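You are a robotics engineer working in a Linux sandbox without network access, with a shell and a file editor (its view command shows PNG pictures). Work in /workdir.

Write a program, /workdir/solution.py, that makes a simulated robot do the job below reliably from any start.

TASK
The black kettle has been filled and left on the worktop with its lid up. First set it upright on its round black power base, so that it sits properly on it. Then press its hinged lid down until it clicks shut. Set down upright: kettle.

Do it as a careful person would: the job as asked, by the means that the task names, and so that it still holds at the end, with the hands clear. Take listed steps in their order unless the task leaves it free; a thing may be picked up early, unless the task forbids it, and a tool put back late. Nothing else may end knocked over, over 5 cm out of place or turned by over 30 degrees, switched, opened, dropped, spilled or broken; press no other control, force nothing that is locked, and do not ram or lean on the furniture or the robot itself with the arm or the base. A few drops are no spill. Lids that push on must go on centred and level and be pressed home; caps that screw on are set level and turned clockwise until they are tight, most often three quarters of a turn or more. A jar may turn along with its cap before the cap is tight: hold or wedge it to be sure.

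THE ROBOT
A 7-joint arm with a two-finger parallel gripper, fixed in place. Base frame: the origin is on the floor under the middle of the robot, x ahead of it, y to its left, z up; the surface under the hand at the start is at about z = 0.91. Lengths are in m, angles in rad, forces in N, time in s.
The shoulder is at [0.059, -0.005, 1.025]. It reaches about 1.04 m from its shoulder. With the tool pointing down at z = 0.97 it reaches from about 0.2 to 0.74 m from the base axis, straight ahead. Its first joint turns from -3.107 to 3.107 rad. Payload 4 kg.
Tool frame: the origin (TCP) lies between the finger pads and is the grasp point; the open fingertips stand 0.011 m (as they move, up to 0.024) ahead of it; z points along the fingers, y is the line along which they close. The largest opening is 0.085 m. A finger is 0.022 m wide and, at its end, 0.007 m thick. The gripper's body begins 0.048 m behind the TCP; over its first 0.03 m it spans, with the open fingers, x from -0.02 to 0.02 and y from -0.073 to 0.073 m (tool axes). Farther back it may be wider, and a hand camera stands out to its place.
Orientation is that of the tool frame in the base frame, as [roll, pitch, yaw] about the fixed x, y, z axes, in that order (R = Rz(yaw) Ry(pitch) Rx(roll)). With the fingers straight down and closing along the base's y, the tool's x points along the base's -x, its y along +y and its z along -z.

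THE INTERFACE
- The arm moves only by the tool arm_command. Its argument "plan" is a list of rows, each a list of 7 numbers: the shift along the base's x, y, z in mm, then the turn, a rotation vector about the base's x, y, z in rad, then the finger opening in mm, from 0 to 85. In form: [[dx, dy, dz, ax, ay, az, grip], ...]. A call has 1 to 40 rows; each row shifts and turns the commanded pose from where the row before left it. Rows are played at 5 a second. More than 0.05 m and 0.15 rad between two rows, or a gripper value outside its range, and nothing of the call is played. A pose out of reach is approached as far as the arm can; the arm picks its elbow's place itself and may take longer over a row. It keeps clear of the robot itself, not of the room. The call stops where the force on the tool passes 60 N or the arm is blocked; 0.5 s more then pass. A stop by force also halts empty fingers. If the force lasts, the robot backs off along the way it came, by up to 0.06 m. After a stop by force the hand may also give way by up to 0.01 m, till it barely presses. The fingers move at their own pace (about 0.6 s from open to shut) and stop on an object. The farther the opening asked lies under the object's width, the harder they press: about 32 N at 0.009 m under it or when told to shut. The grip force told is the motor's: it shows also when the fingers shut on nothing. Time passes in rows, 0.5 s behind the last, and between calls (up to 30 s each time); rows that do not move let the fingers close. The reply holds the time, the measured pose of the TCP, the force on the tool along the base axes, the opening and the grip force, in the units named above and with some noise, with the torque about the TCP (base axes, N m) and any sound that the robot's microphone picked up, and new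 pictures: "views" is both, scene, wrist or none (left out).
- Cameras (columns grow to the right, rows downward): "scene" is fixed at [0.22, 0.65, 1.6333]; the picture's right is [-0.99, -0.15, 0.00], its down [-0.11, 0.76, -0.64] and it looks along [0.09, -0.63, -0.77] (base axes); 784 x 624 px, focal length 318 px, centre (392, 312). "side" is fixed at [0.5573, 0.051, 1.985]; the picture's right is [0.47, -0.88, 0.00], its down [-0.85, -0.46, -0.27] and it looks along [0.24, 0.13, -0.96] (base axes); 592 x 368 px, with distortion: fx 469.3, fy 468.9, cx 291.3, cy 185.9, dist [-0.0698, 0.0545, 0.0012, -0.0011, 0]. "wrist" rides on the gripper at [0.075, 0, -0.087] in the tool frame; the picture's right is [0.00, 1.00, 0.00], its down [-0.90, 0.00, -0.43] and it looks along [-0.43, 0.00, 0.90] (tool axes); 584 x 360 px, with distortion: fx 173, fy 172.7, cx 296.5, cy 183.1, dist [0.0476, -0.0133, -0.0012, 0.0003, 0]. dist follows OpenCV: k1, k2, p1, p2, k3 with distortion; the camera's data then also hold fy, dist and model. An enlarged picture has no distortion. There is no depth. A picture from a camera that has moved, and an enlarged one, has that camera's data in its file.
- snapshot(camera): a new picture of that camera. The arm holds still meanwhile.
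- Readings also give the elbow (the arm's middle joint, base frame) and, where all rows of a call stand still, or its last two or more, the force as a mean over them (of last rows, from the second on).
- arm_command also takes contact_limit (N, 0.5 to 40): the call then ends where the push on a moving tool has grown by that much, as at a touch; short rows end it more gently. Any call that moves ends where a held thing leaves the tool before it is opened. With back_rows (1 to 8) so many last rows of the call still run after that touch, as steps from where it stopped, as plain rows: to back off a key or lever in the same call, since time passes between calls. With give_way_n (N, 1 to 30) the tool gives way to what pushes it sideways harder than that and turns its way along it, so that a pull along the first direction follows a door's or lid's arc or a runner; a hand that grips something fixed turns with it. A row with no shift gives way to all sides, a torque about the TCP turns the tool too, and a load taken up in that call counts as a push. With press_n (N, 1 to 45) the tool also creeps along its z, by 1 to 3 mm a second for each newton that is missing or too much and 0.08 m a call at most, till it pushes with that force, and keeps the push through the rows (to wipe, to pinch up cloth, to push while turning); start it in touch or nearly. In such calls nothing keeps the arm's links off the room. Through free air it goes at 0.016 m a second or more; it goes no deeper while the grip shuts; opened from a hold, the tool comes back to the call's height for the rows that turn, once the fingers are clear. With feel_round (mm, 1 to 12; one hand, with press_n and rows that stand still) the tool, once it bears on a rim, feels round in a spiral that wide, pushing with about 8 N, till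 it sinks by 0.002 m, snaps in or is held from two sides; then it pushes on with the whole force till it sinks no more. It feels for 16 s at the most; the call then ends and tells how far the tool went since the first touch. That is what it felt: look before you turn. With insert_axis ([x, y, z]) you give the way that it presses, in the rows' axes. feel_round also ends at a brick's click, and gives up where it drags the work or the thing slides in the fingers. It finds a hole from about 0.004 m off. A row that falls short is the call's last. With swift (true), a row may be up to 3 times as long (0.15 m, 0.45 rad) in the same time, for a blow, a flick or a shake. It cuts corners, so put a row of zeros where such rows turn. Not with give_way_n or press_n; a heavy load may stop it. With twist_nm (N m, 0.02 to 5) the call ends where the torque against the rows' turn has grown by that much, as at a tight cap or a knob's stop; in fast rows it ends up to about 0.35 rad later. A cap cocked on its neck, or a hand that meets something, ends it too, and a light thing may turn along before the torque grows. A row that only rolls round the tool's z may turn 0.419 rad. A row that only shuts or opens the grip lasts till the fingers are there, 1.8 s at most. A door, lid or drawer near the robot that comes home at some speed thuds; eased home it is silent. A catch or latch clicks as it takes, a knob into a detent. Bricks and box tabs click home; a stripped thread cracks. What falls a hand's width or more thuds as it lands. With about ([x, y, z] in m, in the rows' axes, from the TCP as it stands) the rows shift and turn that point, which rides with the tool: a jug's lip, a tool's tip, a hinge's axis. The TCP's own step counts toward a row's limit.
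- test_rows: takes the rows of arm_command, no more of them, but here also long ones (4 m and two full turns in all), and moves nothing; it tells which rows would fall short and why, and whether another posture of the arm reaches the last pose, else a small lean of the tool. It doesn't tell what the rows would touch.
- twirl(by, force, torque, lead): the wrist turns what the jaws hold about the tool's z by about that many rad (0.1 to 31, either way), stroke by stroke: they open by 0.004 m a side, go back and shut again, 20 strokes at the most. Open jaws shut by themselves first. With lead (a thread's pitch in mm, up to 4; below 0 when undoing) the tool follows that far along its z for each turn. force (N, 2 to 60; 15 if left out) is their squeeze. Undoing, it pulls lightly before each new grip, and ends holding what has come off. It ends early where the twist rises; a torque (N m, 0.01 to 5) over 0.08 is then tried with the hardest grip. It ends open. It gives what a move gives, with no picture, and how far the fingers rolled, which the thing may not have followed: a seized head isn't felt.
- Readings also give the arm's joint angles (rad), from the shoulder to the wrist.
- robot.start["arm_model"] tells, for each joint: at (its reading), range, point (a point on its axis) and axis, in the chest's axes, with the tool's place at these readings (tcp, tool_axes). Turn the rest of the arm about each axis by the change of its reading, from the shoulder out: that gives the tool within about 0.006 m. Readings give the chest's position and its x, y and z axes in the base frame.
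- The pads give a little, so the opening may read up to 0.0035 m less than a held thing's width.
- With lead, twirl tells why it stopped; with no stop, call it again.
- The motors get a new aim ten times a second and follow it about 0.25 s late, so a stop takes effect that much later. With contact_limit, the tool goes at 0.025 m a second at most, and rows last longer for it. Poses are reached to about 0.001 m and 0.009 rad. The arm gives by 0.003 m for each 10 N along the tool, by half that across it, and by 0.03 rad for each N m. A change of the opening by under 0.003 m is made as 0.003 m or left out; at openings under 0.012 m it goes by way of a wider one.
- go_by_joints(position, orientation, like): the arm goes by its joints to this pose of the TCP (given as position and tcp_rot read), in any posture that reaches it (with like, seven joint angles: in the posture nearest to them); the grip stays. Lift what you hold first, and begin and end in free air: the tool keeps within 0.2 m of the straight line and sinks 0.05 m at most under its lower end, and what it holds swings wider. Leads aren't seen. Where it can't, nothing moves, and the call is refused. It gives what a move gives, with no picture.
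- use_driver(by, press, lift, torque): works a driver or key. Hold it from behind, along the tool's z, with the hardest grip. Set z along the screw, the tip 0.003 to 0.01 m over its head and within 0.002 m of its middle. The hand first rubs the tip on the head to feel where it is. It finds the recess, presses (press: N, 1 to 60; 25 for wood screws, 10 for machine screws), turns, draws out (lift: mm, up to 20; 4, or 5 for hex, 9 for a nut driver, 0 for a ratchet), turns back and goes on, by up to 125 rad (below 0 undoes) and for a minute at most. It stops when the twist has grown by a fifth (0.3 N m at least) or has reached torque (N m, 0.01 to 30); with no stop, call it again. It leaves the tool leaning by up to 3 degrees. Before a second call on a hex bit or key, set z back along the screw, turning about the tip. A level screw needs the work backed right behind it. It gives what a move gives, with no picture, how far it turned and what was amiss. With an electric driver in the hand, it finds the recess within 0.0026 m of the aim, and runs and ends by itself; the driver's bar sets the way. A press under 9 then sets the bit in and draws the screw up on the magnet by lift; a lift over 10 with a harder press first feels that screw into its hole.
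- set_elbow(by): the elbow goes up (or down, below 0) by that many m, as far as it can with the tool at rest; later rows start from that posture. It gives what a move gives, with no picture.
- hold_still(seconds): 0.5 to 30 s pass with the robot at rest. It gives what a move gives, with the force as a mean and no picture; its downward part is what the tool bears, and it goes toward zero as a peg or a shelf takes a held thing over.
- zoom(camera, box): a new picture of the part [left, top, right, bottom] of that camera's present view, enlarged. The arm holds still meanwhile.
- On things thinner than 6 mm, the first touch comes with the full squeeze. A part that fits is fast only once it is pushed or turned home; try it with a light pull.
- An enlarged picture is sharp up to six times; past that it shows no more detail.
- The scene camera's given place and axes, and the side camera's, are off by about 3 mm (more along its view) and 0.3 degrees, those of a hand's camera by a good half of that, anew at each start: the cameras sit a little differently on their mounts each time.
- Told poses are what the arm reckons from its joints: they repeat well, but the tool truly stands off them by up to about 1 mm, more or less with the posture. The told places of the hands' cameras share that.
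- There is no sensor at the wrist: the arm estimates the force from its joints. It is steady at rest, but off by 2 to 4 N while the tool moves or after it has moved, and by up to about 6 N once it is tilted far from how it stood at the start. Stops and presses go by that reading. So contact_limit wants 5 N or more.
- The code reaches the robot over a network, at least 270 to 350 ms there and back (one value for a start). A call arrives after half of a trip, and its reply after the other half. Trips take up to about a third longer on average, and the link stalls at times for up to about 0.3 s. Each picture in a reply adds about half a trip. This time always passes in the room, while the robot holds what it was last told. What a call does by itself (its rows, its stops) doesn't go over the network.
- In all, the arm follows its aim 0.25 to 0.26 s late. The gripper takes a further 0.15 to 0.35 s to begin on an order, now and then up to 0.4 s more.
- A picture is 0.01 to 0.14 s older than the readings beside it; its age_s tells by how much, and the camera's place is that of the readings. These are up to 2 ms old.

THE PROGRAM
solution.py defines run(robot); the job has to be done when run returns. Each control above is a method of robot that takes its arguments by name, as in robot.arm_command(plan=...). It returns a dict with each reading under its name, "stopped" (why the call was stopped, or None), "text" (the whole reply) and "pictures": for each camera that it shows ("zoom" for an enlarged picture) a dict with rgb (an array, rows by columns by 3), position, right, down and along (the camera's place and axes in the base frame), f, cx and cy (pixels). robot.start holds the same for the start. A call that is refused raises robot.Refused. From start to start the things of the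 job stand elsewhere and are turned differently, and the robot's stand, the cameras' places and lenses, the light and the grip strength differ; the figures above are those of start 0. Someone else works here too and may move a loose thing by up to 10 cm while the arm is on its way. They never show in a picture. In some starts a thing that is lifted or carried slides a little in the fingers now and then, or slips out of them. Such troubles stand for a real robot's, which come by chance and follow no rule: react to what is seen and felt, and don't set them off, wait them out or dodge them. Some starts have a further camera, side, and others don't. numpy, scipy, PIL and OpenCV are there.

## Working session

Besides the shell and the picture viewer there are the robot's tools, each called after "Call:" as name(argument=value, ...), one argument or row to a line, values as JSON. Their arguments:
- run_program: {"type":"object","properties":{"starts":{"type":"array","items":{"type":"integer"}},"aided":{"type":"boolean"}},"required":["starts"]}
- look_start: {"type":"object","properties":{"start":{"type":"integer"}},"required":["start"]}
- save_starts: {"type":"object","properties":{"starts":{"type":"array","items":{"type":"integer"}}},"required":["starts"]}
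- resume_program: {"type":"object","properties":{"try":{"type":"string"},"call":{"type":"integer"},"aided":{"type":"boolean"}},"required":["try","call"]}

Start 0 reads:
time: 0.0
position: [0.4892, 0.087, 1.1288]
tcp_rot: [-3.141, 0.0, 3.142]
force: [0.0, 0.0, 0.0]
ft_torque: [0.0, 0.0, 0.0]
finger_gap: 0.0851
grip_force: 0.1
joint angles: [-0.192, 0.356, -0.609, 1.22, 0.202, 1.625, 2.766]
elbow: [0.2, -0.0341, 1.4202]
chest position: [0.0002, -0.0001, 1.0249]
chest axes: [[1.0, 0.0, 0.0], [0.0, 1.0, 0.0], [0.0, 0.0, 1.0]]
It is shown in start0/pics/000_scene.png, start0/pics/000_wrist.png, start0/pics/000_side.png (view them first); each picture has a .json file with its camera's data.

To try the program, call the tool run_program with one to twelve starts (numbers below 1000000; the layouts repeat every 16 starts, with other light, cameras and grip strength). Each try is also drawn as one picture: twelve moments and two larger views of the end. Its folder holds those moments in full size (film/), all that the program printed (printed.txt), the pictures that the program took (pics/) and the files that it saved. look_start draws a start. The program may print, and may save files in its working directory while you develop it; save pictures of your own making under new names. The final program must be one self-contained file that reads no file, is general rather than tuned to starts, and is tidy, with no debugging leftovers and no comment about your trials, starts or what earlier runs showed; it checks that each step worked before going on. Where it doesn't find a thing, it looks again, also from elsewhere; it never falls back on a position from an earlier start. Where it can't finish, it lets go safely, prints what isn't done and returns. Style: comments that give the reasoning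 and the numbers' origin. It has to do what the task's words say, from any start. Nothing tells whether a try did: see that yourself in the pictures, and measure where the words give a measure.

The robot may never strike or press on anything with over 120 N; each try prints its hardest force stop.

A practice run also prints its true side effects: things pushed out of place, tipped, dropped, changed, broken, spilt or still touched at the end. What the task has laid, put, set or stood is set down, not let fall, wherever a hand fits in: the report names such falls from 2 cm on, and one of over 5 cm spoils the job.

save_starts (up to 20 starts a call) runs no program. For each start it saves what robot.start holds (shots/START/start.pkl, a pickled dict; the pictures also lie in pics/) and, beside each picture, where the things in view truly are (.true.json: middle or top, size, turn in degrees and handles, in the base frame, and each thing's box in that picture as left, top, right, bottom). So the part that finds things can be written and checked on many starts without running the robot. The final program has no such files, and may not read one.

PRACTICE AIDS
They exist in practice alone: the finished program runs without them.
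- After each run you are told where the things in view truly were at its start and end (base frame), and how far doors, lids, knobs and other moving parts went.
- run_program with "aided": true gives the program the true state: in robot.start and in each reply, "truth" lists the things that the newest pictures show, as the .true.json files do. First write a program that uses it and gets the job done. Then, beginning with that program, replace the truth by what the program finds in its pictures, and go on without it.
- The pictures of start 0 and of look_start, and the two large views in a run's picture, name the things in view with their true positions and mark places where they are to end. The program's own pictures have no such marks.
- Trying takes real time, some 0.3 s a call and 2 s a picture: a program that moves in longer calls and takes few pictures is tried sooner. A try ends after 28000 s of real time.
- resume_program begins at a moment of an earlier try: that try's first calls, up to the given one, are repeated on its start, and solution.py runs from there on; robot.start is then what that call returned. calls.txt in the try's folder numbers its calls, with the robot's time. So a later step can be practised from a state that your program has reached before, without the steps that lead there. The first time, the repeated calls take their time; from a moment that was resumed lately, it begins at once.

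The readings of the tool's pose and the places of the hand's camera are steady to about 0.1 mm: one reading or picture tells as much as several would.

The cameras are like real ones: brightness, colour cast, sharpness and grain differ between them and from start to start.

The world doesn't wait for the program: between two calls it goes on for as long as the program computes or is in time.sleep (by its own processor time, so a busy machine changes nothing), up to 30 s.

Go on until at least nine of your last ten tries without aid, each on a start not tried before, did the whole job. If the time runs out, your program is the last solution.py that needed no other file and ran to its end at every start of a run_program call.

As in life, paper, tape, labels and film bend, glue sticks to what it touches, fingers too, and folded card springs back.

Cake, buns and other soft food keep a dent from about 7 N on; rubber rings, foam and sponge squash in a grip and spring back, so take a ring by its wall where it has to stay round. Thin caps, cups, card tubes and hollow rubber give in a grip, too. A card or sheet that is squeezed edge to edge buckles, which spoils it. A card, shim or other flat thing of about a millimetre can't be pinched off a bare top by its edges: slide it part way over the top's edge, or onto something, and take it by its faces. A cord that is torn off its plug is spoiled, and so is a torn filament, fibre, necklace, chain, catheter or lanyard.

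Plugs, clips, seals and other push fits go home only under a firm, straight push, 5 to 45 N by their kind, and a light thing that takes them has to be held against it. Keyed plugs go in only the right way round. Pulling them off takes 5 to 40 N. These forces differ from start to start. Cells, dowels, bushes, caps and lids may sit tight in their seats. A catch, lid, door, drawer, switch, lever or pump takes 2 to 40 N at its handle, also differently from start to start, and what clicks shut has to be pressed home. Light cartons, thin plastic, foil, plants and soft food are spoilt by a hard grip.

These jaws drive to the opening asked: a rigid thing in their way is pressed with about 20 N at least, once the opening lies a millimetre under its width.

```bash
cd /workdir; ls -laR . | head -50; cat start0/pics/*.json; nproc; free -g; python3 -V; pip list 2>/dev/null
```

```text
.:
total 16
drwxr-xr-x  4 agent agent 4096 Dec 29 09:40 .
drwxr-xr-x 22 root  root  4096 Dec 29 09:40 ..
drwxr-xr-x  2 agent agent 4096 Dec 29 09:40 pics
drwxr-xr-x  3 agent agent 4096 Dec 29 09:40 start0

./pics:
total 8
drwxr-xr-x 2 agent agent 4096 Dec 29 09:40 .
drwxr-xr-x 4 agent agent 4096 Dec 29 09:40 ..

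./start0:
total 12
drwxr-xr-x 3 agent agent 4096 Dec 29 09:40 .
drwxr-xr-x 4 agent agent 4096 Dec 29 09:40 ..
drwxr-xr-x 2 agent agent 4096 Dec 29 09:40 pics

./start0/pics:
total 1400
drwxr-xr-x 2 agent agent   4096 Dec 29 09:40 .
drwxr-xr-x 3 agent agent   4096 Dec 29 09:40 ..
-rw-r--r-- 1 agent agent    194 Jan  1  1970 000_scene.json
-rw-r--r-- 1 agent agent 802389 Jan  1  1970 000_scene.png
-rw-r--r-- 1 agent agent    273 Jan  1  1970 000_side.json
-rw-r--r-- 1 agent agent 311299 Jan  1  1970 000_side.png
-rw-r--r-- 1 agent agent    272 Jan  1  1970 000_wrist.json
-rw-r--r-- 1 agent agent 293222 Jan  1  1970 000_wrist.png
{"position": [0.22, 0.65, 1.6333], "right": [-0.9893, -0.146, 0.0], "down": [-0.1124, 0.7614, -0.6385], "along": [0.0932, -0.6317, -0.7696], "f": 318.5, "cx": 392.0, "cy": 312.0, "age_s": 0.093}{"position": [0.5573, 0.051, 1.985], "right": [0.4745, -0.8803, 0.0], "down": [-0.8478, -0.457, -0.269], "along": [0.2368, 0.1276, -0.9631], "f": 469.3, "cx": 291.3, "cy": 185.9, "fy": 468.9, "dist": [-0.0698, 0.0545, 0.0012, -0.0011, 0], "model": "radial", "age_s": 0.099}{"position": [0.414, 0.0872, 1.2167], "right": [-0.0002, 1.0, -0.0021], "down": [0.9033, 0.001, 0.429], "along": [0.429, -0.0018, -0.9033], "f": 173.0, "cx": 296.5, "cy": 183.1, "fy": 172.7, "dist": [0.0476, -0.0133, -0.0012, 0.0003, 0], "model": "radial", "age_s": 0.032}2
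               total        used        free      shared  buff/cache   available
Mem:               3           0           3           0           0           3
Swap:              0           0           0
Python 3.13.15
```

View /workdir/start0/pics/000_scene.png

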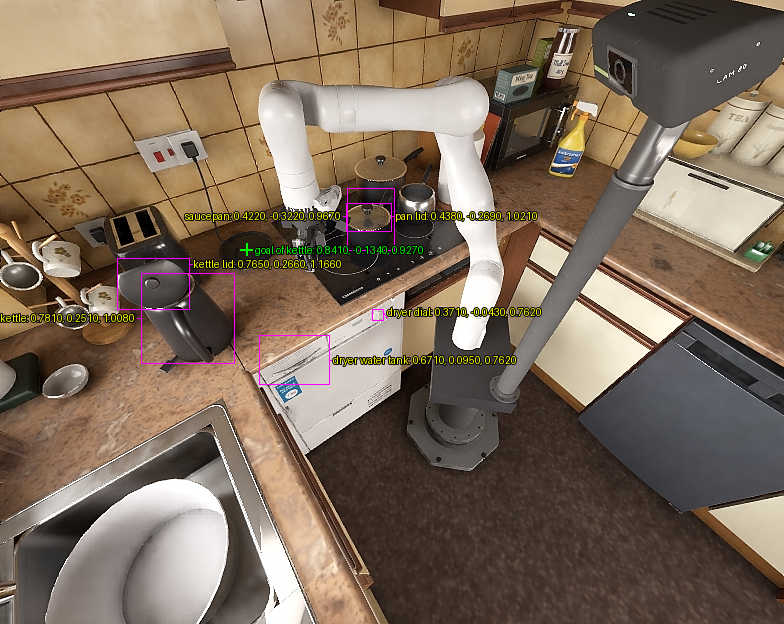

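View /workdir/start0/pics/000_wrist.png

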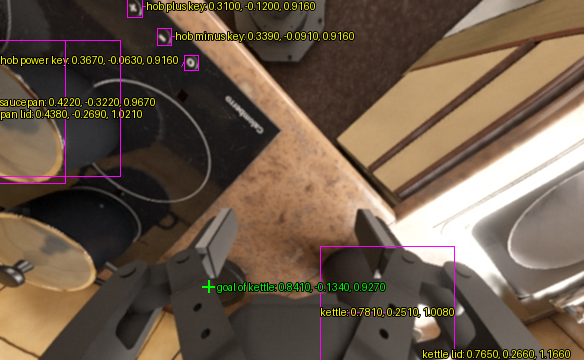

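View /workdir/start0/pics/000_side.png

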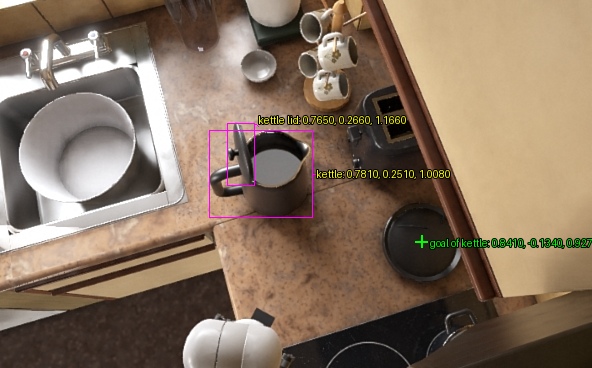

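Call:
save_starts(
  starts=[0,1,2,3,4,5,6,7,8,9,10,11,12,13,14,15],
)

```text
shots/0: start.pkl, pics/000_scene.true.json, pics/000_wrist.true.json, pics/000_side.true.json
shots/1: start.pkl, pics/000_scene.true.json, pics/000_wrist.true.json, pics/000_side.true.json
shots/2: start.pkl, pics/000_scene.true.json, pics/000_wrist.true.json, pics/000_side.true.json
shots/3: start.pkl, pics/000_scene.true.json, pics/000_wrist.true.json, pics/000_side.true.json
shots/4: start.pkl, pics/000_scene.true.json, pics/000_wrist.true.json, pics/000_side.true.json
shots/5: start.pkl, pics/000_scene.true.json, pics/000_wrist.true.json, pics/000_side.true.json
shots/6: start.pkl, pics/000_scene.true.json, pics/000_wrist.true.json, pics/000_side.true.json
shots/7: start.pkl, pics/000_scene.true.json, pics/000_wrist.true.json, pics/000_side.true.json
shots/8: start.pkl, pics/000_scene.true.json, pics/000_wrist.true.json, pics/000_side.true.json
shots/9: start.pkl, pics/000_scene.true.json, pics/000_wrist.true.json, pics/000_side.true.json
shots/10: start.pkl, pics/000_scene.true.json, pics/000_wrist.true.json, pics/000_side.true.json
shots/11: start.pkl, pics/000_scene.true.json, pics/000_wrist.true.json, pics/000_side.true.json
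shots/12: start.pkl, pics/000_scene.true.json, pics/000_wrist.true.json, pics/000_side.true.json
shots/13: start.pkl, pics/000_scene.true.json, pics/000_wrist.true.json, pics/000_side.true.json
shots/14: start.pkl, pics/000_scene.true.json, pics/000_wrist.true.json, pics/000_side.true.json
shots/15: start.pkl, pics/000_scene.true.json, pics/000_wrist.true.json, pics/000_side.true.json
```

```bash
cd /workdir; ls -R shots/0; cat shots/0/pics/000_scene.true.json; echo; cat shots/0/pics/000_side.true.json; python3 -c "
import pickle
s=pickle.load(open('shots/0/start.pkl','rb'))
for k,v in s.items():
    if k=='pictures':
        for c,p in v.items(): print(c,{a:(b if a!='rgb' else b.shape) for a,b in p.items()})
    else: print(k,':',v)
"; python3 -c "import cv2,scipy,numpy;print(cv2.__version__,scipy.__version__,numpy.__version__)"; python3 -c "import matplotlib"; python3 -c "import mujoco"; python3 -c "import numba"
```

```text
shots/0:
pics
start.pkl

shots/0/pics:
000_scene.json
000_scene.png
000_scene.true.json
000_side.json
000_side.png
000_side.true.json
000_wrist.json
000_wrist.png
000_wrist.true.json
{"time_s": 0.0, "things": [{"name": "kettle", "centre": [0.781, 0.251, 1.008], "size": [0.219, 0.156, 0.196], "yaw": 135.0, "tilt": 0, "foot_top_z": [0.91, 1.106], "handles": [[0.715, 0.318, 1.023]], "box": [141, 273, 234, 363]}, {"name": "kettle base", "top": [0.841, -0.134, 0.927], "size": [0.02, 0.02], "yaw": 0.0}, {"name": "kettle lid", "centre": [0.765, 0.266, 1.166], "handles": [[0.751, 0.281, 1.186]], "moves": "turns", "axis": [-0.71, -0.7, 0.0], "pivot": [0.759, 0.272, 1.109], "now": 81.9, "shut_open": [0.0, 82.0], "box": [117, 258, 189, 309]}, {"name": "hob power key", "centre": [0.367, -0.063, 0.916], "handles": [[0.367, -0.063, 0.918]], "moves": "slides",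 "axis": [0.0, 0.0, -1.0], "now": -0.0, "shut_open": [0.0, 0.002]}, {"name": "hob minus key", "centre": [0.339, -0.091, 0.916], "handles": [[0.339, -0.091, 0.918]], "moves": "slides", "axis": [0.0, 0.0, -1.0], "now": -0.0, "shut_open": [0.0, 0.002]}, {"name": "hob plus key", "centre": [0.31, -0.12, 0.916], "handles": [[0.31, -0.12, 0.918]], "moves": "slides", "axis": [0.0, 0.0, -1.0], "now": -0.0, "shut_open": [0.0, 0.002]}, {"name": "pan lid", "centre": [0.438, -0.269, 1.021], "size": [0.156, 0.156, 0.048], "yaw": -135.0, "tilt": 0, "foot_top_z": [0.997, 1.045], "handles": [[0.438, -0.269, 1.037]], "box": [346, 203, 391, 231]}, {"name": "dryer dial", "centre": [0.371, -0.043, 0.762], "handles": [[0.367, -0.039, 0.762]], "moves": "turns", "axis": [0.71, -0.71, 0.0], "pivot": [0.377, -0.049, 0.762], "now": 0.0, "shut_open": [0.0, 300.0], "box": [372, 309, 383, 320]}, {"name": "dryer water tank", "centre": [0.671, 0.095, 0.762], "handles": [[0.59, 0.176, 0.728]], "moves": "slides", "axis": [-0.71, 0.71, 0.0], "now": 0.0, "shut_open": [0.0, 0.26], "box": [259, 335, 329, 384]}, {"name": "saucepan", "centre": [0.422, -0.322, 0.967], "size": [0.263, 0.152, 0.102], "yaw": -107.0, "tilt": 0, "foot_top_z": [0.916, 1.018], "handles": [[0.397, -0.405, 1.001]], "box": [347, 188, 394, 250]}]}
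{"time_s": 0.0, "things": [{"name": "kettle", "centre": [0.781, 0.251, 1.008], "size": [0.219, 0.156, 0.196], "yaw": 135.0, "tilt": 0, "foot_top_z": [0.91, 1.106], "handles": [[0.715, 0.318, 1.023]], "box": [209, 130, 312, 217]}, {"name": "kettle base", "top": [0.841, -0.134, 0.927], "size": [0.02, 0.02], "yaw": 0.0}, {"name": "kettle lid", "centre": [0.765, 0.266, 1.166], "handles": [[0.751, 0.281, 1.186]], "moves": "turns", "axis": [-0.71, -0.7, 0.0], "pivot": [0.759, 0.272, 1.109], "now": 81.9, "shut_open": [0.0, 82.0], "box": [227, 123, 254, 185]}, {"name": "hob power key", "centre": [0.367, -0.063, 0.916], "handles": [[0.367, -0.063, 0.918]], "moves": "slides", "axis": [0.0, 0.0, -1.0], "now": -0.0, "shut_open": [0.0, 0.002]}, {"name": "hob minus key", "centre": [0.339, -0.091, 0.916], "handles": [[0.339, -0.091, 0.918]], "moves": "slides", "axis": [0.0, 0.0, -1.0], "now": -0.0, "shut_open": [0.0, 0.002]}, {"name": "hob plus key", "centre": [0.31, -0.12, 0.916], "handles": [[0.31, -0.12, 0.918]], "moves": "slides", "axis": [0.0, 0.0, -1.0], "now": -0.0, "shut_open": [0.0, 0.002]}, {"name": "pan lid", "centre": [0.438, -0.269, 1.021], "size": [0.156, 0.156, 0.048], "yaw": -135.0, "tilt": 0, "foot_top_z": [0.997, 1.045], "handles": [[0.438, -0.269, 1.037]]}, {"name": "dryer dial", "centre": [0.371, -0.043, 0.762], "handles": [[0.367, -0.039, 0.762]], "moves": "turns", "axis": [0.71, -0.71, 0.0], "pivot": [0.377, -0.049, 0.762], "now": 0.0, "shut_open": [0.0, 300.0]}, {"name": "dryer water tank", "centre": [0.671, 0.095, 0.762], "handles": [[0.59, 0.176, 0.728]], "moves": "slides", "axis": [-0.71, 0.71, 0.0], "now": 0.0, "shut_open": [0.0, 0.26]}, {"name": "saucepan", "centre": [0.422, -0.322, 0.967], "size": [0.263, 0.152, 0.102], "yaw": -107.0, "tilt": 0, "foot_top_z":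 [0.916, 1.018], "handles": [[0.397, -0.405, 1.001]]}]}stopped : None
text : time: 0.0
position: [0.4892, 0.087, 1.1288]
tcp_rot: [-3.141, 0.0, 3.142]
force: [0.0, 0.0, 0.0]
ft_torque: [0.0, 0.0, 0.0]
finger_gap: 0.0851
grip_force: 0.1
joint angles: [-0.192, 0.356, -0.609, 1.22, 0.202, 1.625, 2.766]
elbow: [0.2, -0.0341, 1.4202]
chest position: [0.0002, -0.0001, 1.0249]
chest axes: [[1.0, 0.0, 0.0], [0.0, 1.0, 0.0], [0.0, 0.0, 1.0]]
time : 0.0
position : [0.4892, 0.087, 1.1288]
tcp_rot : [-3.141, 0.0, 3.142]
force : [0.0, 0.0, 0.0]
ft_torque : [0.0, 0.0, 0.0]
finger_gap : 0.0851
grip_force : 0.1
joint angles : [-0.192, 0.356, -0.609, 1.22, 0.202, 1.625, 2.766]
elbow : [0.2, -0.0341, 1.4202]
chest position : [0.0002, -0.0001, 1.0249]
chest axes : [[1.0, 0.0, 0.0], [0.0, 1.0, 0.0], [0.0, 0.0, 1.0]]
scene {'position': array([0.22  , 0.65  , 1.6333]), 'right': array([-0.9893, -0.146 ,  0.    ]), 'down': array([-0.1124,  0.7614, -0.6385]), 'along': array([ 0.0932, -0.6317, -0.7696]), 'f': 318.5, 'cx': 392.0, 'cy': 312.0, 'age_s': 0.093, 'rgb': (624, 784, 3)}
wrist {'position': array([0.414 , 0.0872, 1.2167]), 'right': array([-2.0e-04,  1.0e+00, -2.1e-03]), 'down': array([0.9033, 0.001 , 0.429 ]), 'along': array([ 0.429 , -0.0018, -0.9033]), 'f': 173.0, 'cx': 296.5, 'cy': 183.1, 'fy': 172.7, 'dist': array([ 0.0476, -0.0133, -0.0012,  0.0003,  0.    ]), 'model': 'radial', 'age_s': 0.032, 'rgb': (360, 584, 3)}
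side {'position': array([0.5573, 0.051 , 1.985 ]), 'right': array([ 0.4745, -0.8803,  0.    ]), 'down': array([-0.8478, -0.457 , -0.269 ]), 'along': array([ 0.2368,  0.1276, -0.9631]), 'f': 469.3, 'cx': 291.3, 'cy': 185.9, 'fy': 468.9, 'dist': array([-0.0698,  0.0545,  0.0012, -0.0011,  0.    ]), 'model': 'radial', 'age_s': 0.099, 'rgb': (368, 592, 3)}
arm_model : {'at': [-0.19234, 0.35675, -0.60825, 1.21946, 0.20193, 1.62473, 2.76704], 'range': [[-3.05433, 3.05433], [-2.19911, 2.19911], [-3.05433, 3.05433], [0.03491, 2.53073], [-3.05433, 3.05433], [-2.04204, 2.04204], [-3.05433, 3.05433]], 'point': [[0.06, 0.0, -0.1284], [0.059, -0.0053, 0.0], [0.1299, -0.0256, 0.1971], [0.1996, -0.0338, 0.3955], [0.391, 0.0481, 0.4079], [0.4893, 0.087, 0.4136], [0.4892, 0.0871, 0.2461]], 'axis': [[0.0, 0.0, 1.0], [0.1912, 0.9816, 0.0], [-0.3428, 0.0668, -0.937], [-0.3687, 0.9079, 0.1996], [-0.9292, -0.3656, -0.0534], [-0.3661, 0.9306, -0.0007], [0.0003, 0.0009, 1.0]], 'slides': [False, False, False, False, False, False, False], 'tcp': [0.4892, 0.0869, 0.1041], 'tool_axes': [[-1.0, -0.0002, 0.0003], [-0.0002, 1.0, -0.0009], [-0.0003, -0.0009, -1.0]]}
4.12.0 1.16.1 2.3.5Traceback (most recent call last):
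  File "<string>", line 1, in <module>
    import matplotlib
ModuleNotFoundError: No module named 'matplotlib'
Traceback (most recent call last):
  File "<string>", line 1, in <module>
    import numba
ModuleNotFoundError: No module named 'numba'
```

```bash
cd /workdir; cat > tab.py <<'E'
import json,pickle,sys,glob,numpy as np
for i in sorted(int(d.split('/')[1]) for d in glob.glob('shots/*')):
    t=json.load(open(f'shots/{i}/pics/000_scene.true.json'))['things']
    d={x['name']:x for x in t}
    s=pickle.load(open(f'shots/{i}/start.pkl','rb'))
    k=d['kettle'];b=d['kettle base'];l=d['kettle lid']
    print(i,'K',k['centre'],k['size'],k['yaw'],k['foot_top_z'],'H',k['handles'],'B',b['top'],'lid',l['centre'],l['pivot'],l['now'],l['handles'],'tcp',s['position'],list(s['pictures']), d['hob power key']['centre'], d['dryer water tank']['axis'])
    print('    ',[(c,p['position'].tolist(),p['along'].tolist(),p['f'],p['rgb'].shape) for c,p in s['pictures'].items()])
E
python3 tab.py
python3 - <<'E'
import pickle,cv2,numpy as np
for cam in ['scene','side']:
    ims=[]
    for i in range(16):
        s=pickle.load(open(f'/workdir/shots/{i}/start.pkl','rb'))
        im=s['pictures'][cam]['rgb'][:,:,::-1].copy() if cam in s['pictures'] else np.zeros((368,592,3),np.uint8)
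        im=cv2.resize(im,(490,390) if cam=='scene' else (490,305))
        cv2.putText(im,str(i),(5,25),0,0.9,(0,255,0),2)
        ims.append(im)
    cv2.imwrite(f'/workdir/m_{cam}.png',np.vstack([np.hstack(ims[r*4:r*4+4]) for r in range(4)]))
E
```

```text
0 K [0.781, 0.251, 1.008] [0.219, 0.156, 0.196] 135.0 [0.91, 1.106] H [[0.715, 0.318, 1.023]] B [0.841, -0.134, 0.927] lid [0.765, 0.266, 1.166] [0.759, 0.272, 1.109] 81.9 [[0.751, 0.281, 1.186]] tcp [0.4892, 0.087, 1.1288] ['scene', 'wrist', 'side'] [0.367, -0.063, 0.916] [-0.71, 0.71, 0.0]
     [('scene', [0.22, 0.65, 1.6333], [0.0932, -0.6317, -0.7696], 318.5, (624, 784, 3)), ('wrist', [0.414, 0.0872, 1.2167], [0.429, -0.0018, -0.9033], 173.0, (360, 584, 3)), ('side', [0.5573, 0.051, 1.985], [0.2368, 0.1276, -0.9631], 469.3, (368, 592, 3))]
1 K [0.626, 0.214, 1.008] [0.219, 0.156, 0.196] -106.0 [0.91, 1.106] H [[0.601, 0.124, 1.023]] B [0.791, -0.218, 0.928] lid [0.62, 0.193, 1.166] [0.618, 0.185, 1.109] 81.9 [[0.614, 0.172, 1.186]] tcp [0.4911, 0.0798, 1.1296] ['scene', 'wrist', 'side'] [0.296, -0.063, 0.916] [-0.71, 0.71, 0.0]
     [('scene', [0.22, 0.65, 1.7933], [0.3321, -0.2658, -0.905], 301.9, (624, 784, 3)), ('wrist', [0.4158, 0.0798, 1.2175], [0.4329, 0.0007, -0.9015], 173.0, (360, 584, 3)), ('side', [0.53, 0.2172, 2.0053], [0.001, -0.1694, -0.9856], 342.7, (368, 592, 3))]Traceback (most recent call last):
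  File "/workdir/tab.py", line 7, in <module>
    print(i,'K',k['centre'],k['size'],k['yaw'],k['foot_top_z'],'H',k['handles'],'B',b['top'],'lid',l['centre'],l['pivot'],l['now'],l['handles'],'tcp',s['position'],list(s['pictures']), d['hob power key']['centre'], d['dryer water tank']['axis'])
                                                                                    ~^^^^^^^
KeyError: 'top'
```

View /workdir/m_scene.png

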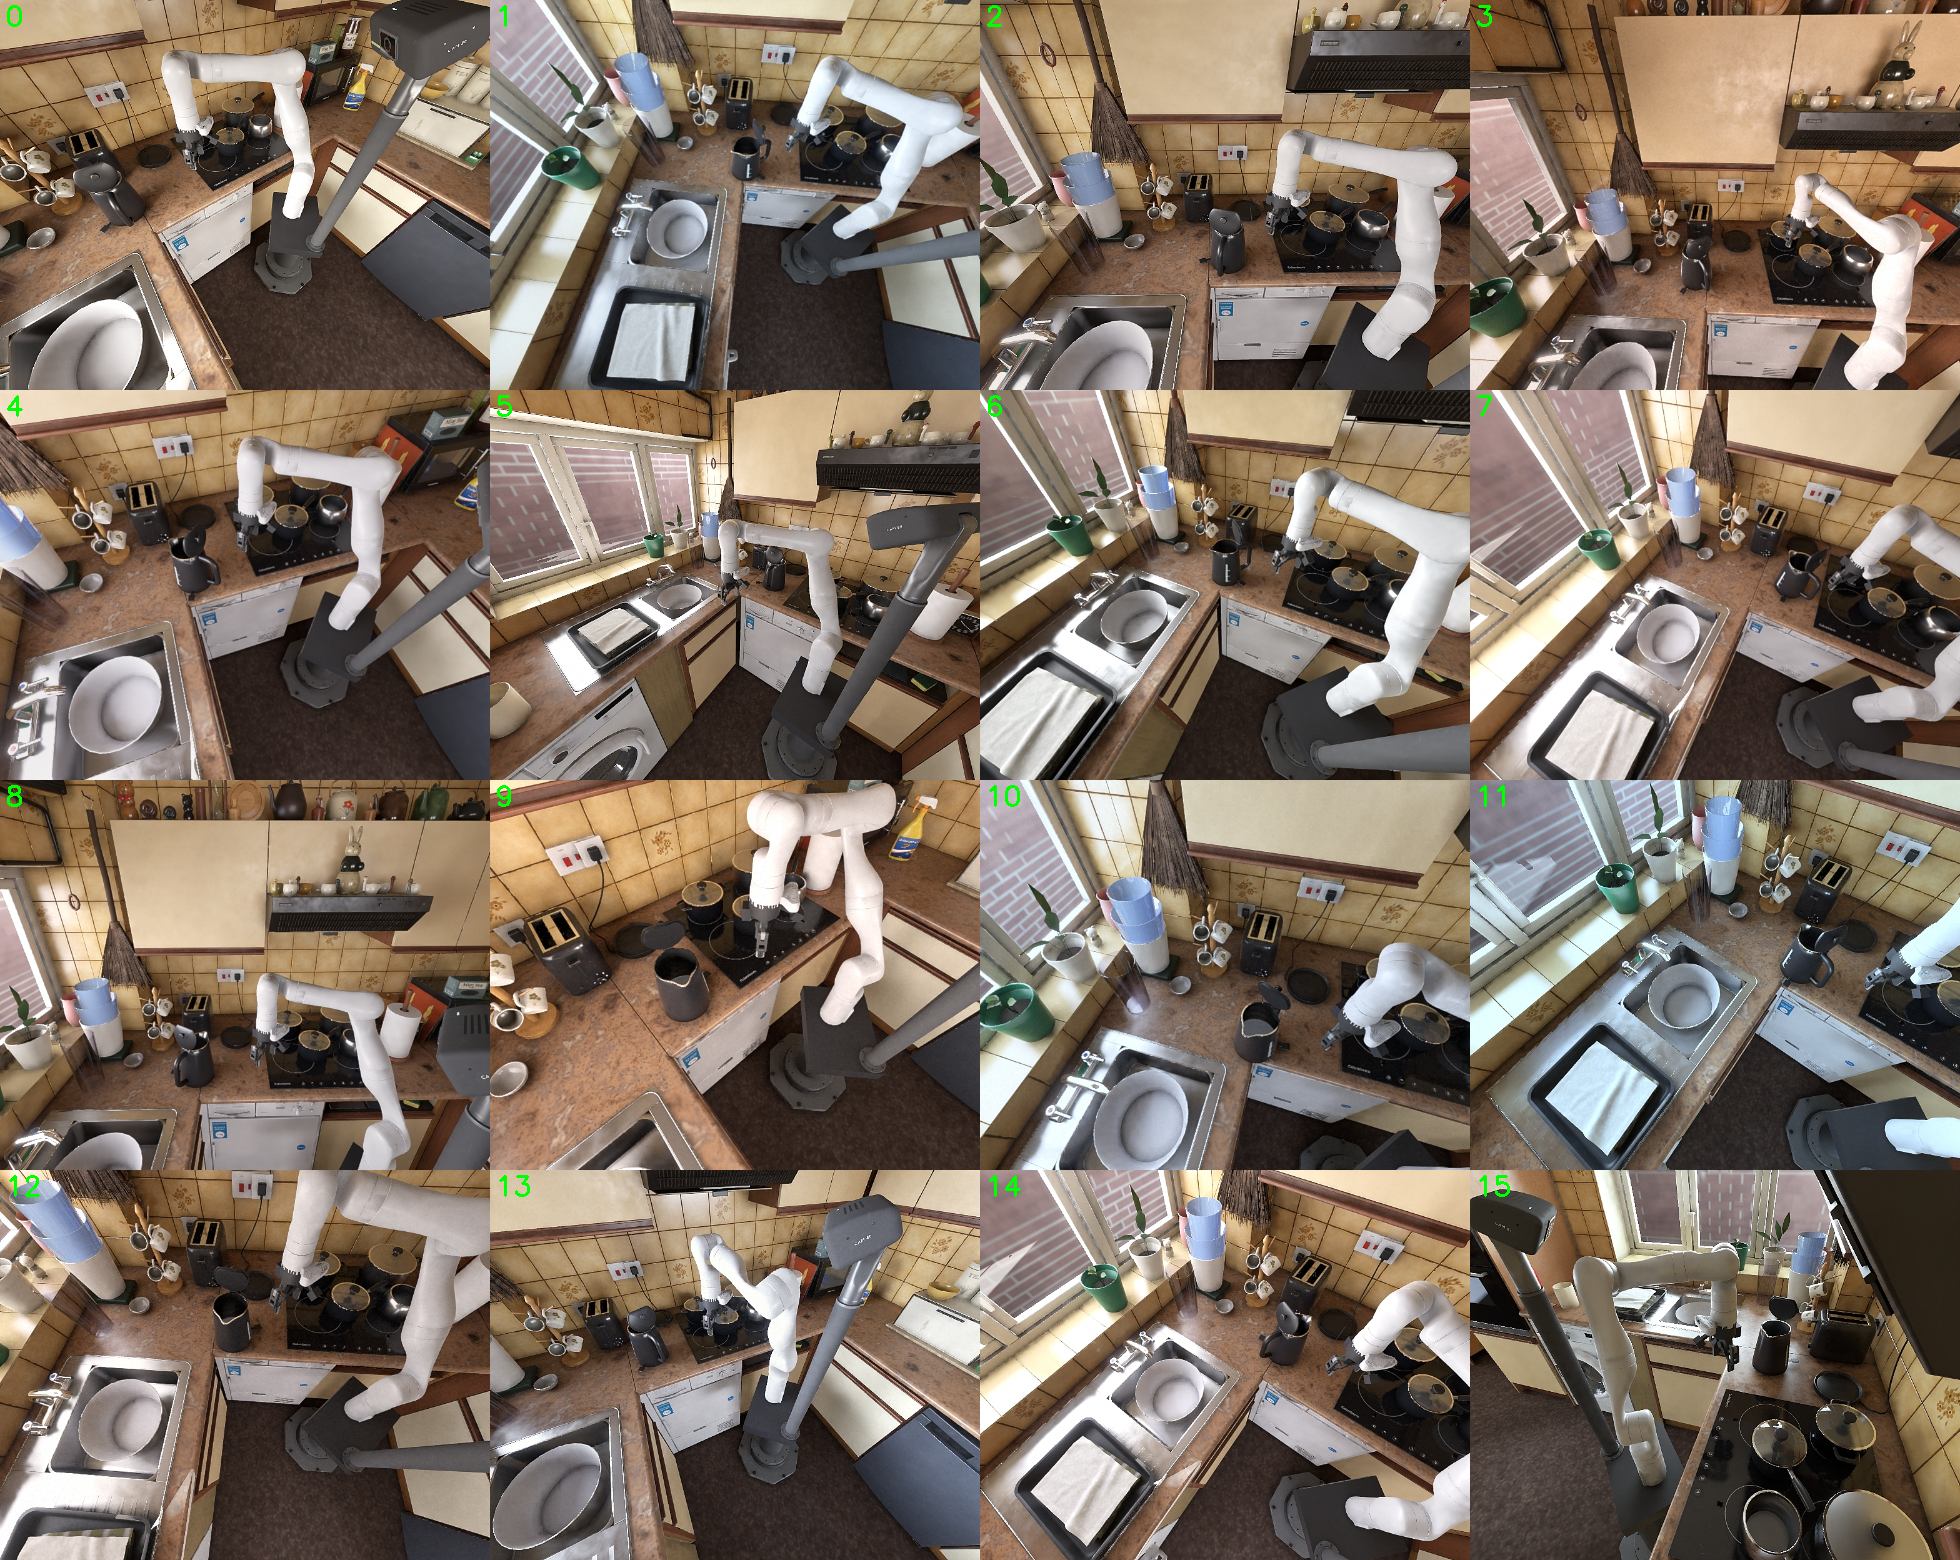

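View /workdir/m_side.png

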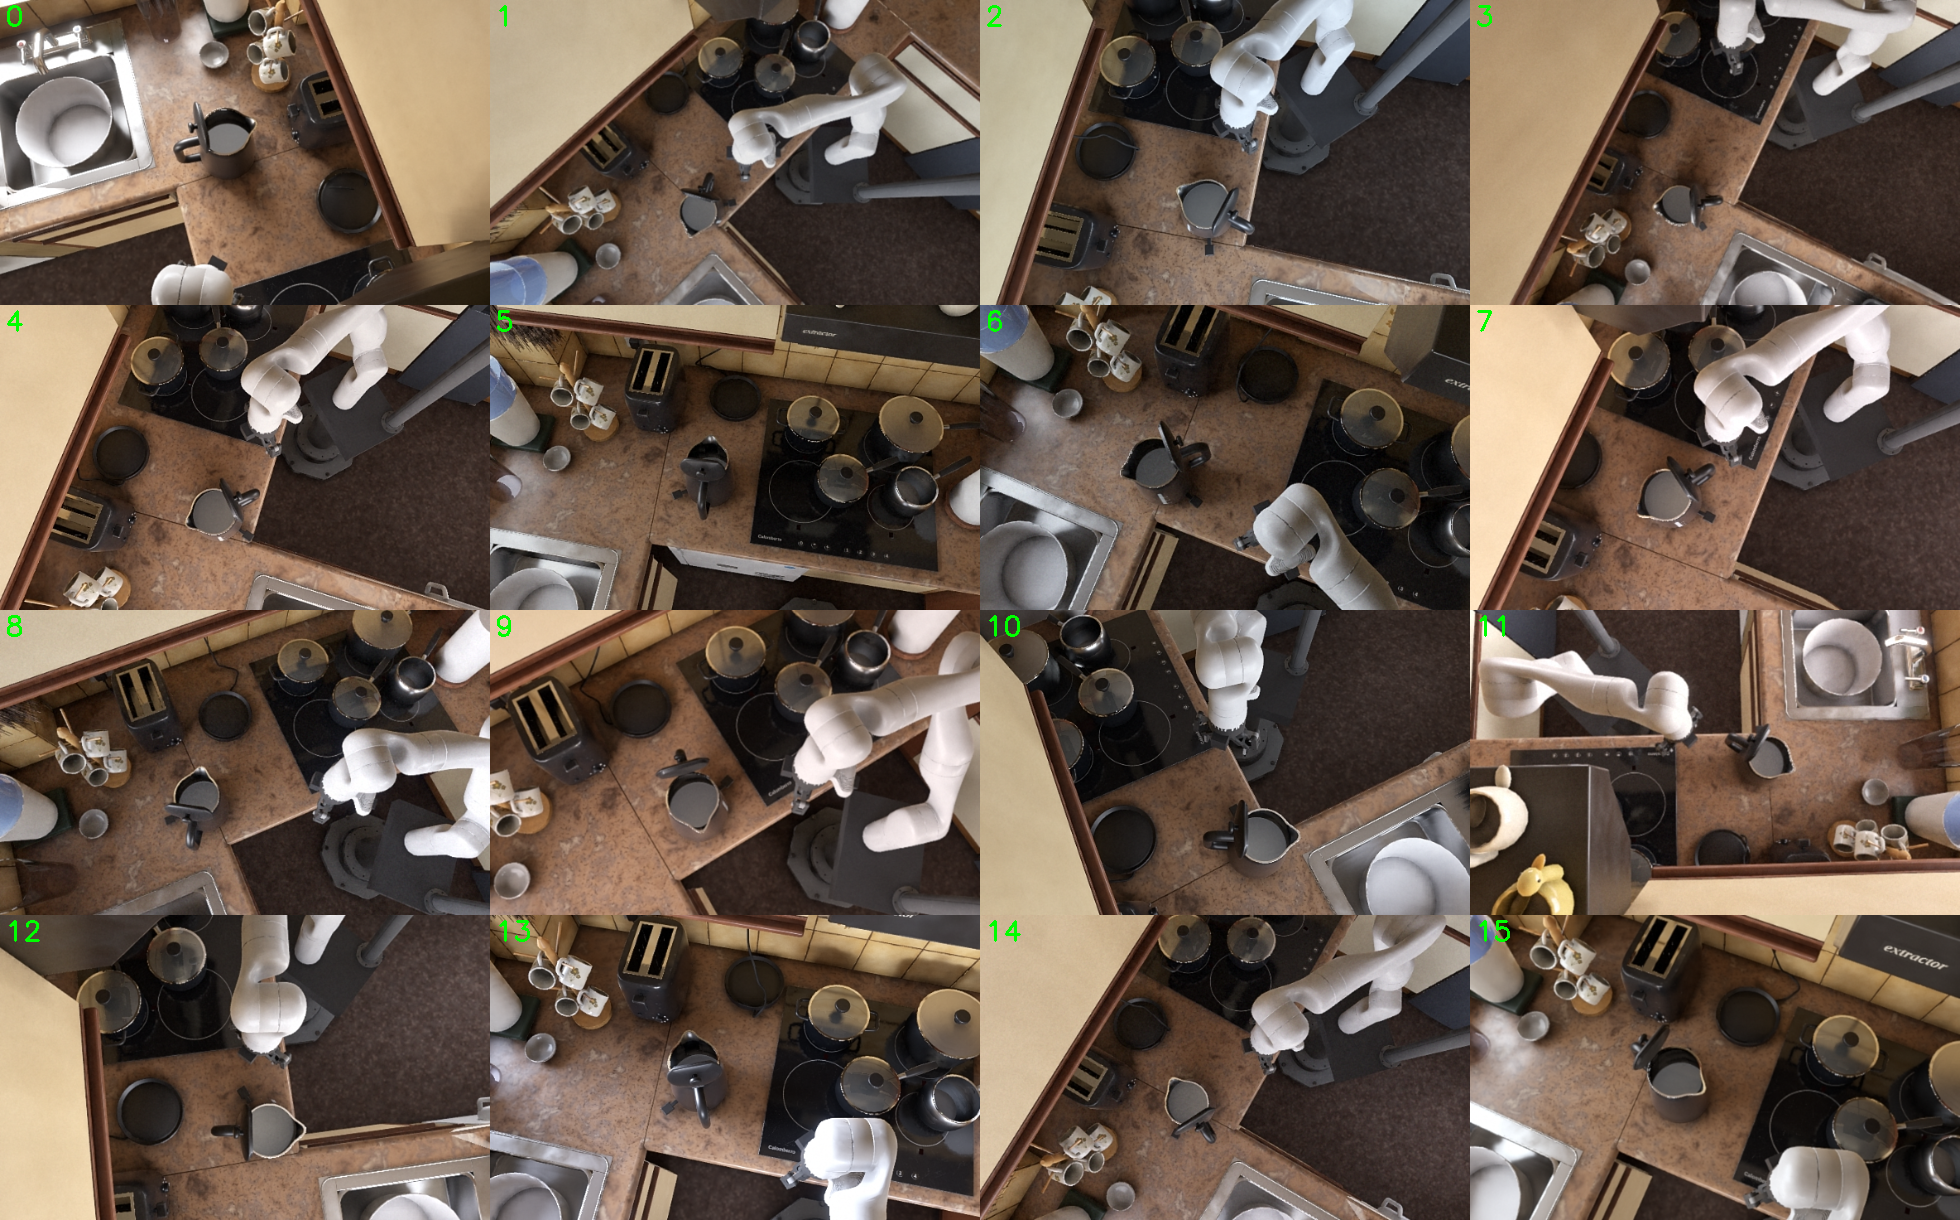

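```bash
cd /workdir; cat > tab.py <<'E'
import json,pickle,sys,glob,numpy as np
for i in sorted(int(d.split('/')[1]) for d in glob.glob('shots/*')):
    d={}
    for f in glob.glob(f'shots/{i}/pics/*.true.json'):
        for x in json.load(open(f))['things']: d.setdefault(x['name'],{}).update(x)
    s=pickle.load(open(f'shots/{i}/start.pkl','rb'))
    k=d['kettle'];b=d.get('kettle base');l=d['kettle lid']
    print(i,'K',k['centre'],k['size'],k['yaw'],'H',k['handles'],'B',{a:b[a] for a in b if a not in('name','box')},'lid',l['pivot'],l['now'],'tcp',s['position'], d.get('hob power key',{}).get('centre'), d.get('dryer water tank',{}).get('axis'))
    print('    ',[(c,p['position'].round(2).tolist(),p['f'],p['rgb'].shape[:2]) for c,p in s['pictures'].items()], s['chest position'])
E
python3 tab.py
```

```text
0 K [0.781, 0.251, 1.008] [0.219, 0.156, 0.196] 135.0 H [[0.715, 0.318, 1.023]] B {'top': [0.841, -0.134, 0.927], 'size': [0.02, 0.02], 'yaw': 0.0} lid [0.759, 0.272, 1.109] 81.9 tcp [0.4892, 0.087, 1.1288] [0.367, -0.063, 0.916] [-0.71, 0.71, 0.0]
     [('scene', [0.22, 0.65, 1.63], 318.5, (624, 784)), ('wrist', [0.41, 0.09, 1.22], 173.0, (360, 584)), ('side', [0.56, 0.05, 1.98], 469.3, (368, 592))] [0.0002, -0.0001, 1.0249]
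1 K [0.626, 0.214, 1.008] [0.219, 0.156, 0.196] -106.0 H [[0.601, 0.124, 1.023]] B {'top': [0.791, -0.218, 0.928], 'size': [0.02, 0.02], 'yaw': 138.0} lid [0.618, 0.185, 1.109] 81.9 tcp [0.4911, 0.0798, 1.1296] [0.296, -0.063, 0.916] [-0.71, 0.71, 0.0]
     [('scene', [0.22, 0.65, 1.79], 301.9, (624, 784)), ('wrist', [0.42, 0.08, 1.22], 173.0, (360, 584)), ('side', [0.53, 0.22, 2.01], 342.7, (368, 592))] [-0.0001, -0.0, 1.0248]
2 K [0.625, 0.229, 1.008] [0.219, 0.156, 0.196] 119.0 H [[0.579, 0.311, 1.023]] B {'top': [0.805, -0.117, 0.927], 'size': [0.179, 0.179, 0.023], 'yaw': 55.0, 'centre': [0.805, -0.117, 0.921], 'tilt': 0, 'foot_top_z': [0.91, 0.933]} lid [0.61, 0.255, 1.109] 81.9 tcp [0.4869, 0.0961, 1.1297] [0.332, -0.028, 0.916] [-0.71, 0.71, 0.0]
     [('scene', [0.22, 0.65, 1.63], 330.1, (624, 784)), ('wrist', [0.41, 0.1, 1.22], 173.0, (360, 584)), ('side', [0.66, 0.3, 1.98], 440.6, (368, 592))] [0.0, -0.0001, 1.0247]
3 K [0.744, 0.271, 1.008] [0.219, 0.156, 0.196] 166.0 H [[0.653, 0.294, 1.023]] B {'top': [0.805, -0.08, 0.927], 'size': [0.179, 0.179, 0.023], 'yaw': -67.0, 'centre': [0.805, -0.08, 0.921], 'tilt': 0, 'foot_top_z': [0.91, 0.933]} lid [0.715, 0.279, 1.109] 81.9 tcp [0.4861, -0.1106, 1.1292] [0.332, -0.028, 0.916] None
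     [('scene', [0.22, 0.65, 1.79], 316.1, (624, 784)), ('wrist', [0.41, -0.11, 1.22], 173.0, (360, 584)), ('side', [0.66, 0.21, 1.98], 354.6, (368, 592))] [0.0001, 0.0001, 1.0248]
4 K [0.661, 0.187, 1.008] [0.219, 0.156, 0.196] 178.0 H [[0.567, 0.191, 1.023]] B {'top': [0.882, -0.136, 0.927], 'size': [0.02, 0.02], 'yaw': -22.0} lid [0.631, 0.188, 1.109] 81.9 tcp [0.4923, 0.0692, 1.1293] [0.367, -0.063, 0.916] [-0.71, 0.71, 0.0]
     [('scene', [0.22, 0.65, 1.79], 401.6, (624, 784)), ('wrist', [0.42, 0.07, 1.22], 173.0, (360, 584)), ('side', [0.66, 0.27, 1.99], 415.1, (368, 592))] [0.0, -0.0, 1.0249]
5 K [0.519, -0.42, 1.008] [0.219, 0.156, 0.196] 92.0 H [[0.516, -0.326, 1.023]] B {'top': [0.489, -0.777, 0.927], 'size': [0.02, 0.02], 'yaw': -165.0} lid [0.518, -0.39, 1.109] 81.9 tcp [0.487, 0.0963, 1.1291] None None
     [('scene', [0.05, 0.65, 1.63], 303.0, (624, 784)), ('wrist', [0.41, 0.1, 1.22], 173.0, (360, 584)), ('side', [0.39, -0.04, 2.09], 469.3, (368, 592))] [-0.0, 0.0, 1.0249]
6 K [0.738, 0.204, 1.008] [0.219, 0.156, 0.196] -92.0 H [[0.734, 0.111, 1.023]] B {'top': [0.9, -0.153, 0.927], 'size': [0.02, 0.02], 'yaw': 21.0} lid [0.736, 0.174, 1.109] 81.9 tcp [0.4921, 0.071, 1.1295] [0.367, -0.063, 0.916] [-0.71, 0.71, 0.0]
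     [('scene', [0.05, 0.5, 1.63], 305.1, (624, 784)), ('wrist', [0.42, 0.07, 1.22], 173.0, (360, 584)), ('side', [0.5, 0.18, 1.97], 469.3, (368, 592))] [0.0001, 0.0002, 1.0249]
7 K [0.634, 0.078, 1.008] [0.219, 0.156, 0.196] -169.0 H [[0.543, 0.061, 1.023]] B {'top': [0.893, -0.135, 0.927], 'size': [0.02, 0.02], 'yaw': 144.0} lid [0.605, 0.073, 1.109] 81.9 tcp [0.4978, 0.0179, 1.13] [0.332, -0.028, 0.916] [-0.71, 0.71, 0.0]
     [('scene', [0.22, 0.65, 1.79], 321.1, (624, 784)), ('wrist', [0.42, 0.02, 1.22], 173.0, (360, 584)), ('side', [0.59, 0.18, 1.99], 469.3, (368, 592))] [-0.0, -0.0, 1.0248]
8 K [0.785, 0.226, 1.008] [0.219, 0.156, 0.196] 105.0 H [[0.761, 0.316, 1.023]] B {'top': [0.856, -0.115, 0.927], 'size': [0.02, 0.02], 'yaw': -169.0} lid [0.777, 0.255, 1.109] 81.9 tcp [0.4916, 0.0769, 1.1299] [0.402, -0.098, 0.916] [-0.71, 0.71, 0.0]
     [('scene', [0.05, 0.65, 1.79], 378.0, (624, 784)), ('wrist', [0.42, 0.08, 1.22], 173.0, (360, 584)), ('side', [0.62, 0.3, 1.95], 401.5, (368, 592))] [-0.0001, -0.0001, 1.0249]
9 K [0.615, 0.059, 1.008] [0.219, 0.156, 0.196] -59.0 H [[0.664, -0.021, 1.023]] B {'top': [0.845, -0.165, 0.927], 'size': [0.02, 0.02], 'yaw': -50.0} lid [0.631, 0.033, 1.109] 81.9 tcp [0.3734, 0.0026, 1.129] [0.332, -0.098, 0.916] None
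     [('scene', [0.4, 0.5, 1.63], 401.6, (624, 784)), ('wrist', [0.3, 0.0, 1.22], 173.0, (360, 584)), ('side', [0.47, 0.24, 1.96], 469.3, (368, 592))] [-0.0, 0.0, 1.0247]
10 K [0.668, 0.201, 1.008] [0.219, 0.156, 0.196] -71.0 H [[0.698, 0.112, 1.023]] B {'top': [0.756, -0.107, 0.927], 'size': [0.179, 0.179, 0.023], 'yaw': -52.0, 'centre': [0.756, -0.107, 0.921], 'tilt': 0, 'foot_top_z': [0.91, 0.933]} lid [0.678, 0.172, 1.109] 81.9 tcp [0.4898, 0.084, 1.1296] [0.332, -0.098, 0.916] None
     [('scene', [0.4, 0.5, 1.79], 394.7, (624, 784)), ('wrist', [0.41, 0.08, 1.22], 173.0, (360, 584)), ('side', [0.83, 0.19, 1.94], 469.3, (368, 592))] [-0.0, 0.0001, 1.0248]
11 K [0.672, 0.208, 1.008] [0.219, 0.156, 0.196] -167.0 H [[0.581, 0.187, 1.023]] B {'top': [0.824, -0.093, 0.927], 'size': [0.179, 0.179, 0.023], 'yaw': -1.0, 'centre': [0.824, -0.093, 0.921], 'tilt': 0, 'foot_top_z': [0.91, 0.933]} lid [0.643, 0.201, 1.109] 81.9 tcp [0.4897, 0.0844, 1.1295] [0.367, -0.063, 0.916] [-0.71, 0.71, 0.0]
     [('scene', [0.22, 0.65, 1.79], 388.8, (624, 784)), ('wrist', [0.41, 0.08, 1.22], 173.0, (360, 584)), ('side', [0.66, 0.02, 1.99], 387.3, (368, 592))] [0.0001, -0.0001, 1.0247]
12 K [0.636, 0.203, 1.008] [0.219, 0.156, 0.196] -51.0 H [[0.695, 0.13, 1.023]] B {'top': [0.769, -0.042, 0.927], 'size': [0.179, 0.179, 0.023], 'yaw': -97.0, 'centre': [0.769, -0.042, 0.921], 'tilt': 0, 'foot_top_z': [0.91, 0.933]} lid [0.655, 0.18, 1.109] 81.9 tcp [0.4872, 0.0958, 1.1294] [0.332, -0.028, 0.916] [-0.71, 0.71, 0.0]
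     [('scene', [0.22, 0.5, 1.63], 321.0, (624, 784)), ('wrist', [0.41, 0.1, 1.22], 173.0, (360, 584)), ('side', [0.63, 0.16, 1.97], 469.3, (368, 592))] [-0.0, -0.0001, 1.0248]
13 K [0.68, 0.1, 1.008] [0.219, 0.156, 0.196] 157.0 H [[0.593, 0.136, 1.023]] B {'top': [0.887, -0.221, 0.927], 'size': [0.02, 0.02], 'yaw': 52.0} lid [0.652, 0.111, 1.109] 81.9 tcp [0.3731, 0.0095, 1.1293] [0.367, -0.063, 0.916] None
     [('scene', [0.05, 0.65, 1.63], 314.1, (624, 784)), ('wrist', [0.3, 0.01, 1.22], 173.0, (360, 584)), ('side', [0.41, 0.18, 1.95], 469.3, (368, 592))] [0.0001, -0.0001, 1.0249]
14 K [0.71, 0.178, 1.008] [0.219, 0.156, 0.196] 108.0 H [[0.681, 0.267, 1.023]] B {'top': [0.823, -0.149, 0.927], 'size': [0.179, 0.179, 0.023], 'yaw': 58.0, 'centre': [0.823, -0.149, 0.921], 'tilt': 0, 'foot_top_z': [0.91, 0.933]} lid [0.701, 0.207, 1.109] 81.9 tcp [0.494, 0.0594, 1.1284] [0.332, -0.098, 0.916] [-0.71, 0.71, 0.0]
     [('scene', [0.22, 0.5, 1.79], 363.8, (624, 784)), ('wrist', [0.42, 0.06, 1.22], 173.0, (360, 584)), ('side', [0.63, 0.17, 1.99], 393.7, (368, 592))] [0.0001, -0.0001, 1.0247]
15 K [0.704, 0.152, 1.008] [0.219, 0.156, 0.196] 31.0 H [[0.784, 0.201, 1.023]] B {'top': [0.814, -0.121, 0.927], 'size': [0.02, 0.02], 'yaw': -173.0} lid [0.73, 0.168, 1.109] 81.9 tcp [0.3712, 0.036, 1.1292] [0.332, -0.028, 0.916] None
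     [('scene', [0.05, -0.5, 1.63], 396.9, (624, 784)), ('wrist', [0.3, 0.04, 1.22], 173.0, (360, 584)), ('side', [0.4, 0.17, 1.91], 469.3, (368, 592))] [-0.0001, -0.0, 1.0247]
```

```bash
cd /workdir; cat > solution.py <<'E'
import numpy as np, cv2, pickle
def proj(p,X):
    d=np.array(X)-p['position']
    z=d@p['along']
    return np.array([p['cx']+p['f']*(d@p['right'])/z,p['cy']+p['f']*(d@p['down'])/z]),z
def run(robot):
    s=robot.start
    T={t['name']:t for t in s['truth']} if isinstance(s['truth'],list) else s['truth']
    print(type(s['truth']), s['truth'])
    for cam in ['scene','side']:
        if cam not in s['pictures']: continue
        p=s['pictures'][cam]
        for X,r in [(np.array(T['kettle']['centre'])+[0,0,0.05],0.21),(T['kettle base']['top'],0.15)]:
            u,z=proj(p,X); h=p['f']*r/z
            box=[int(u[0]-h),int(u[1]-h),int(u[0]+h),int(u[1]+h)]
            try:
                r=robot.zoom(camera=cam,box=box)
                print(cam,box,{a:(b if a!='rgb' else b.shape) for a,b in r['pictures']['zoom'].items()}, r['text'])
            except robot.Refused as e: print('ref',e)
E
```

```text
(no output)
```

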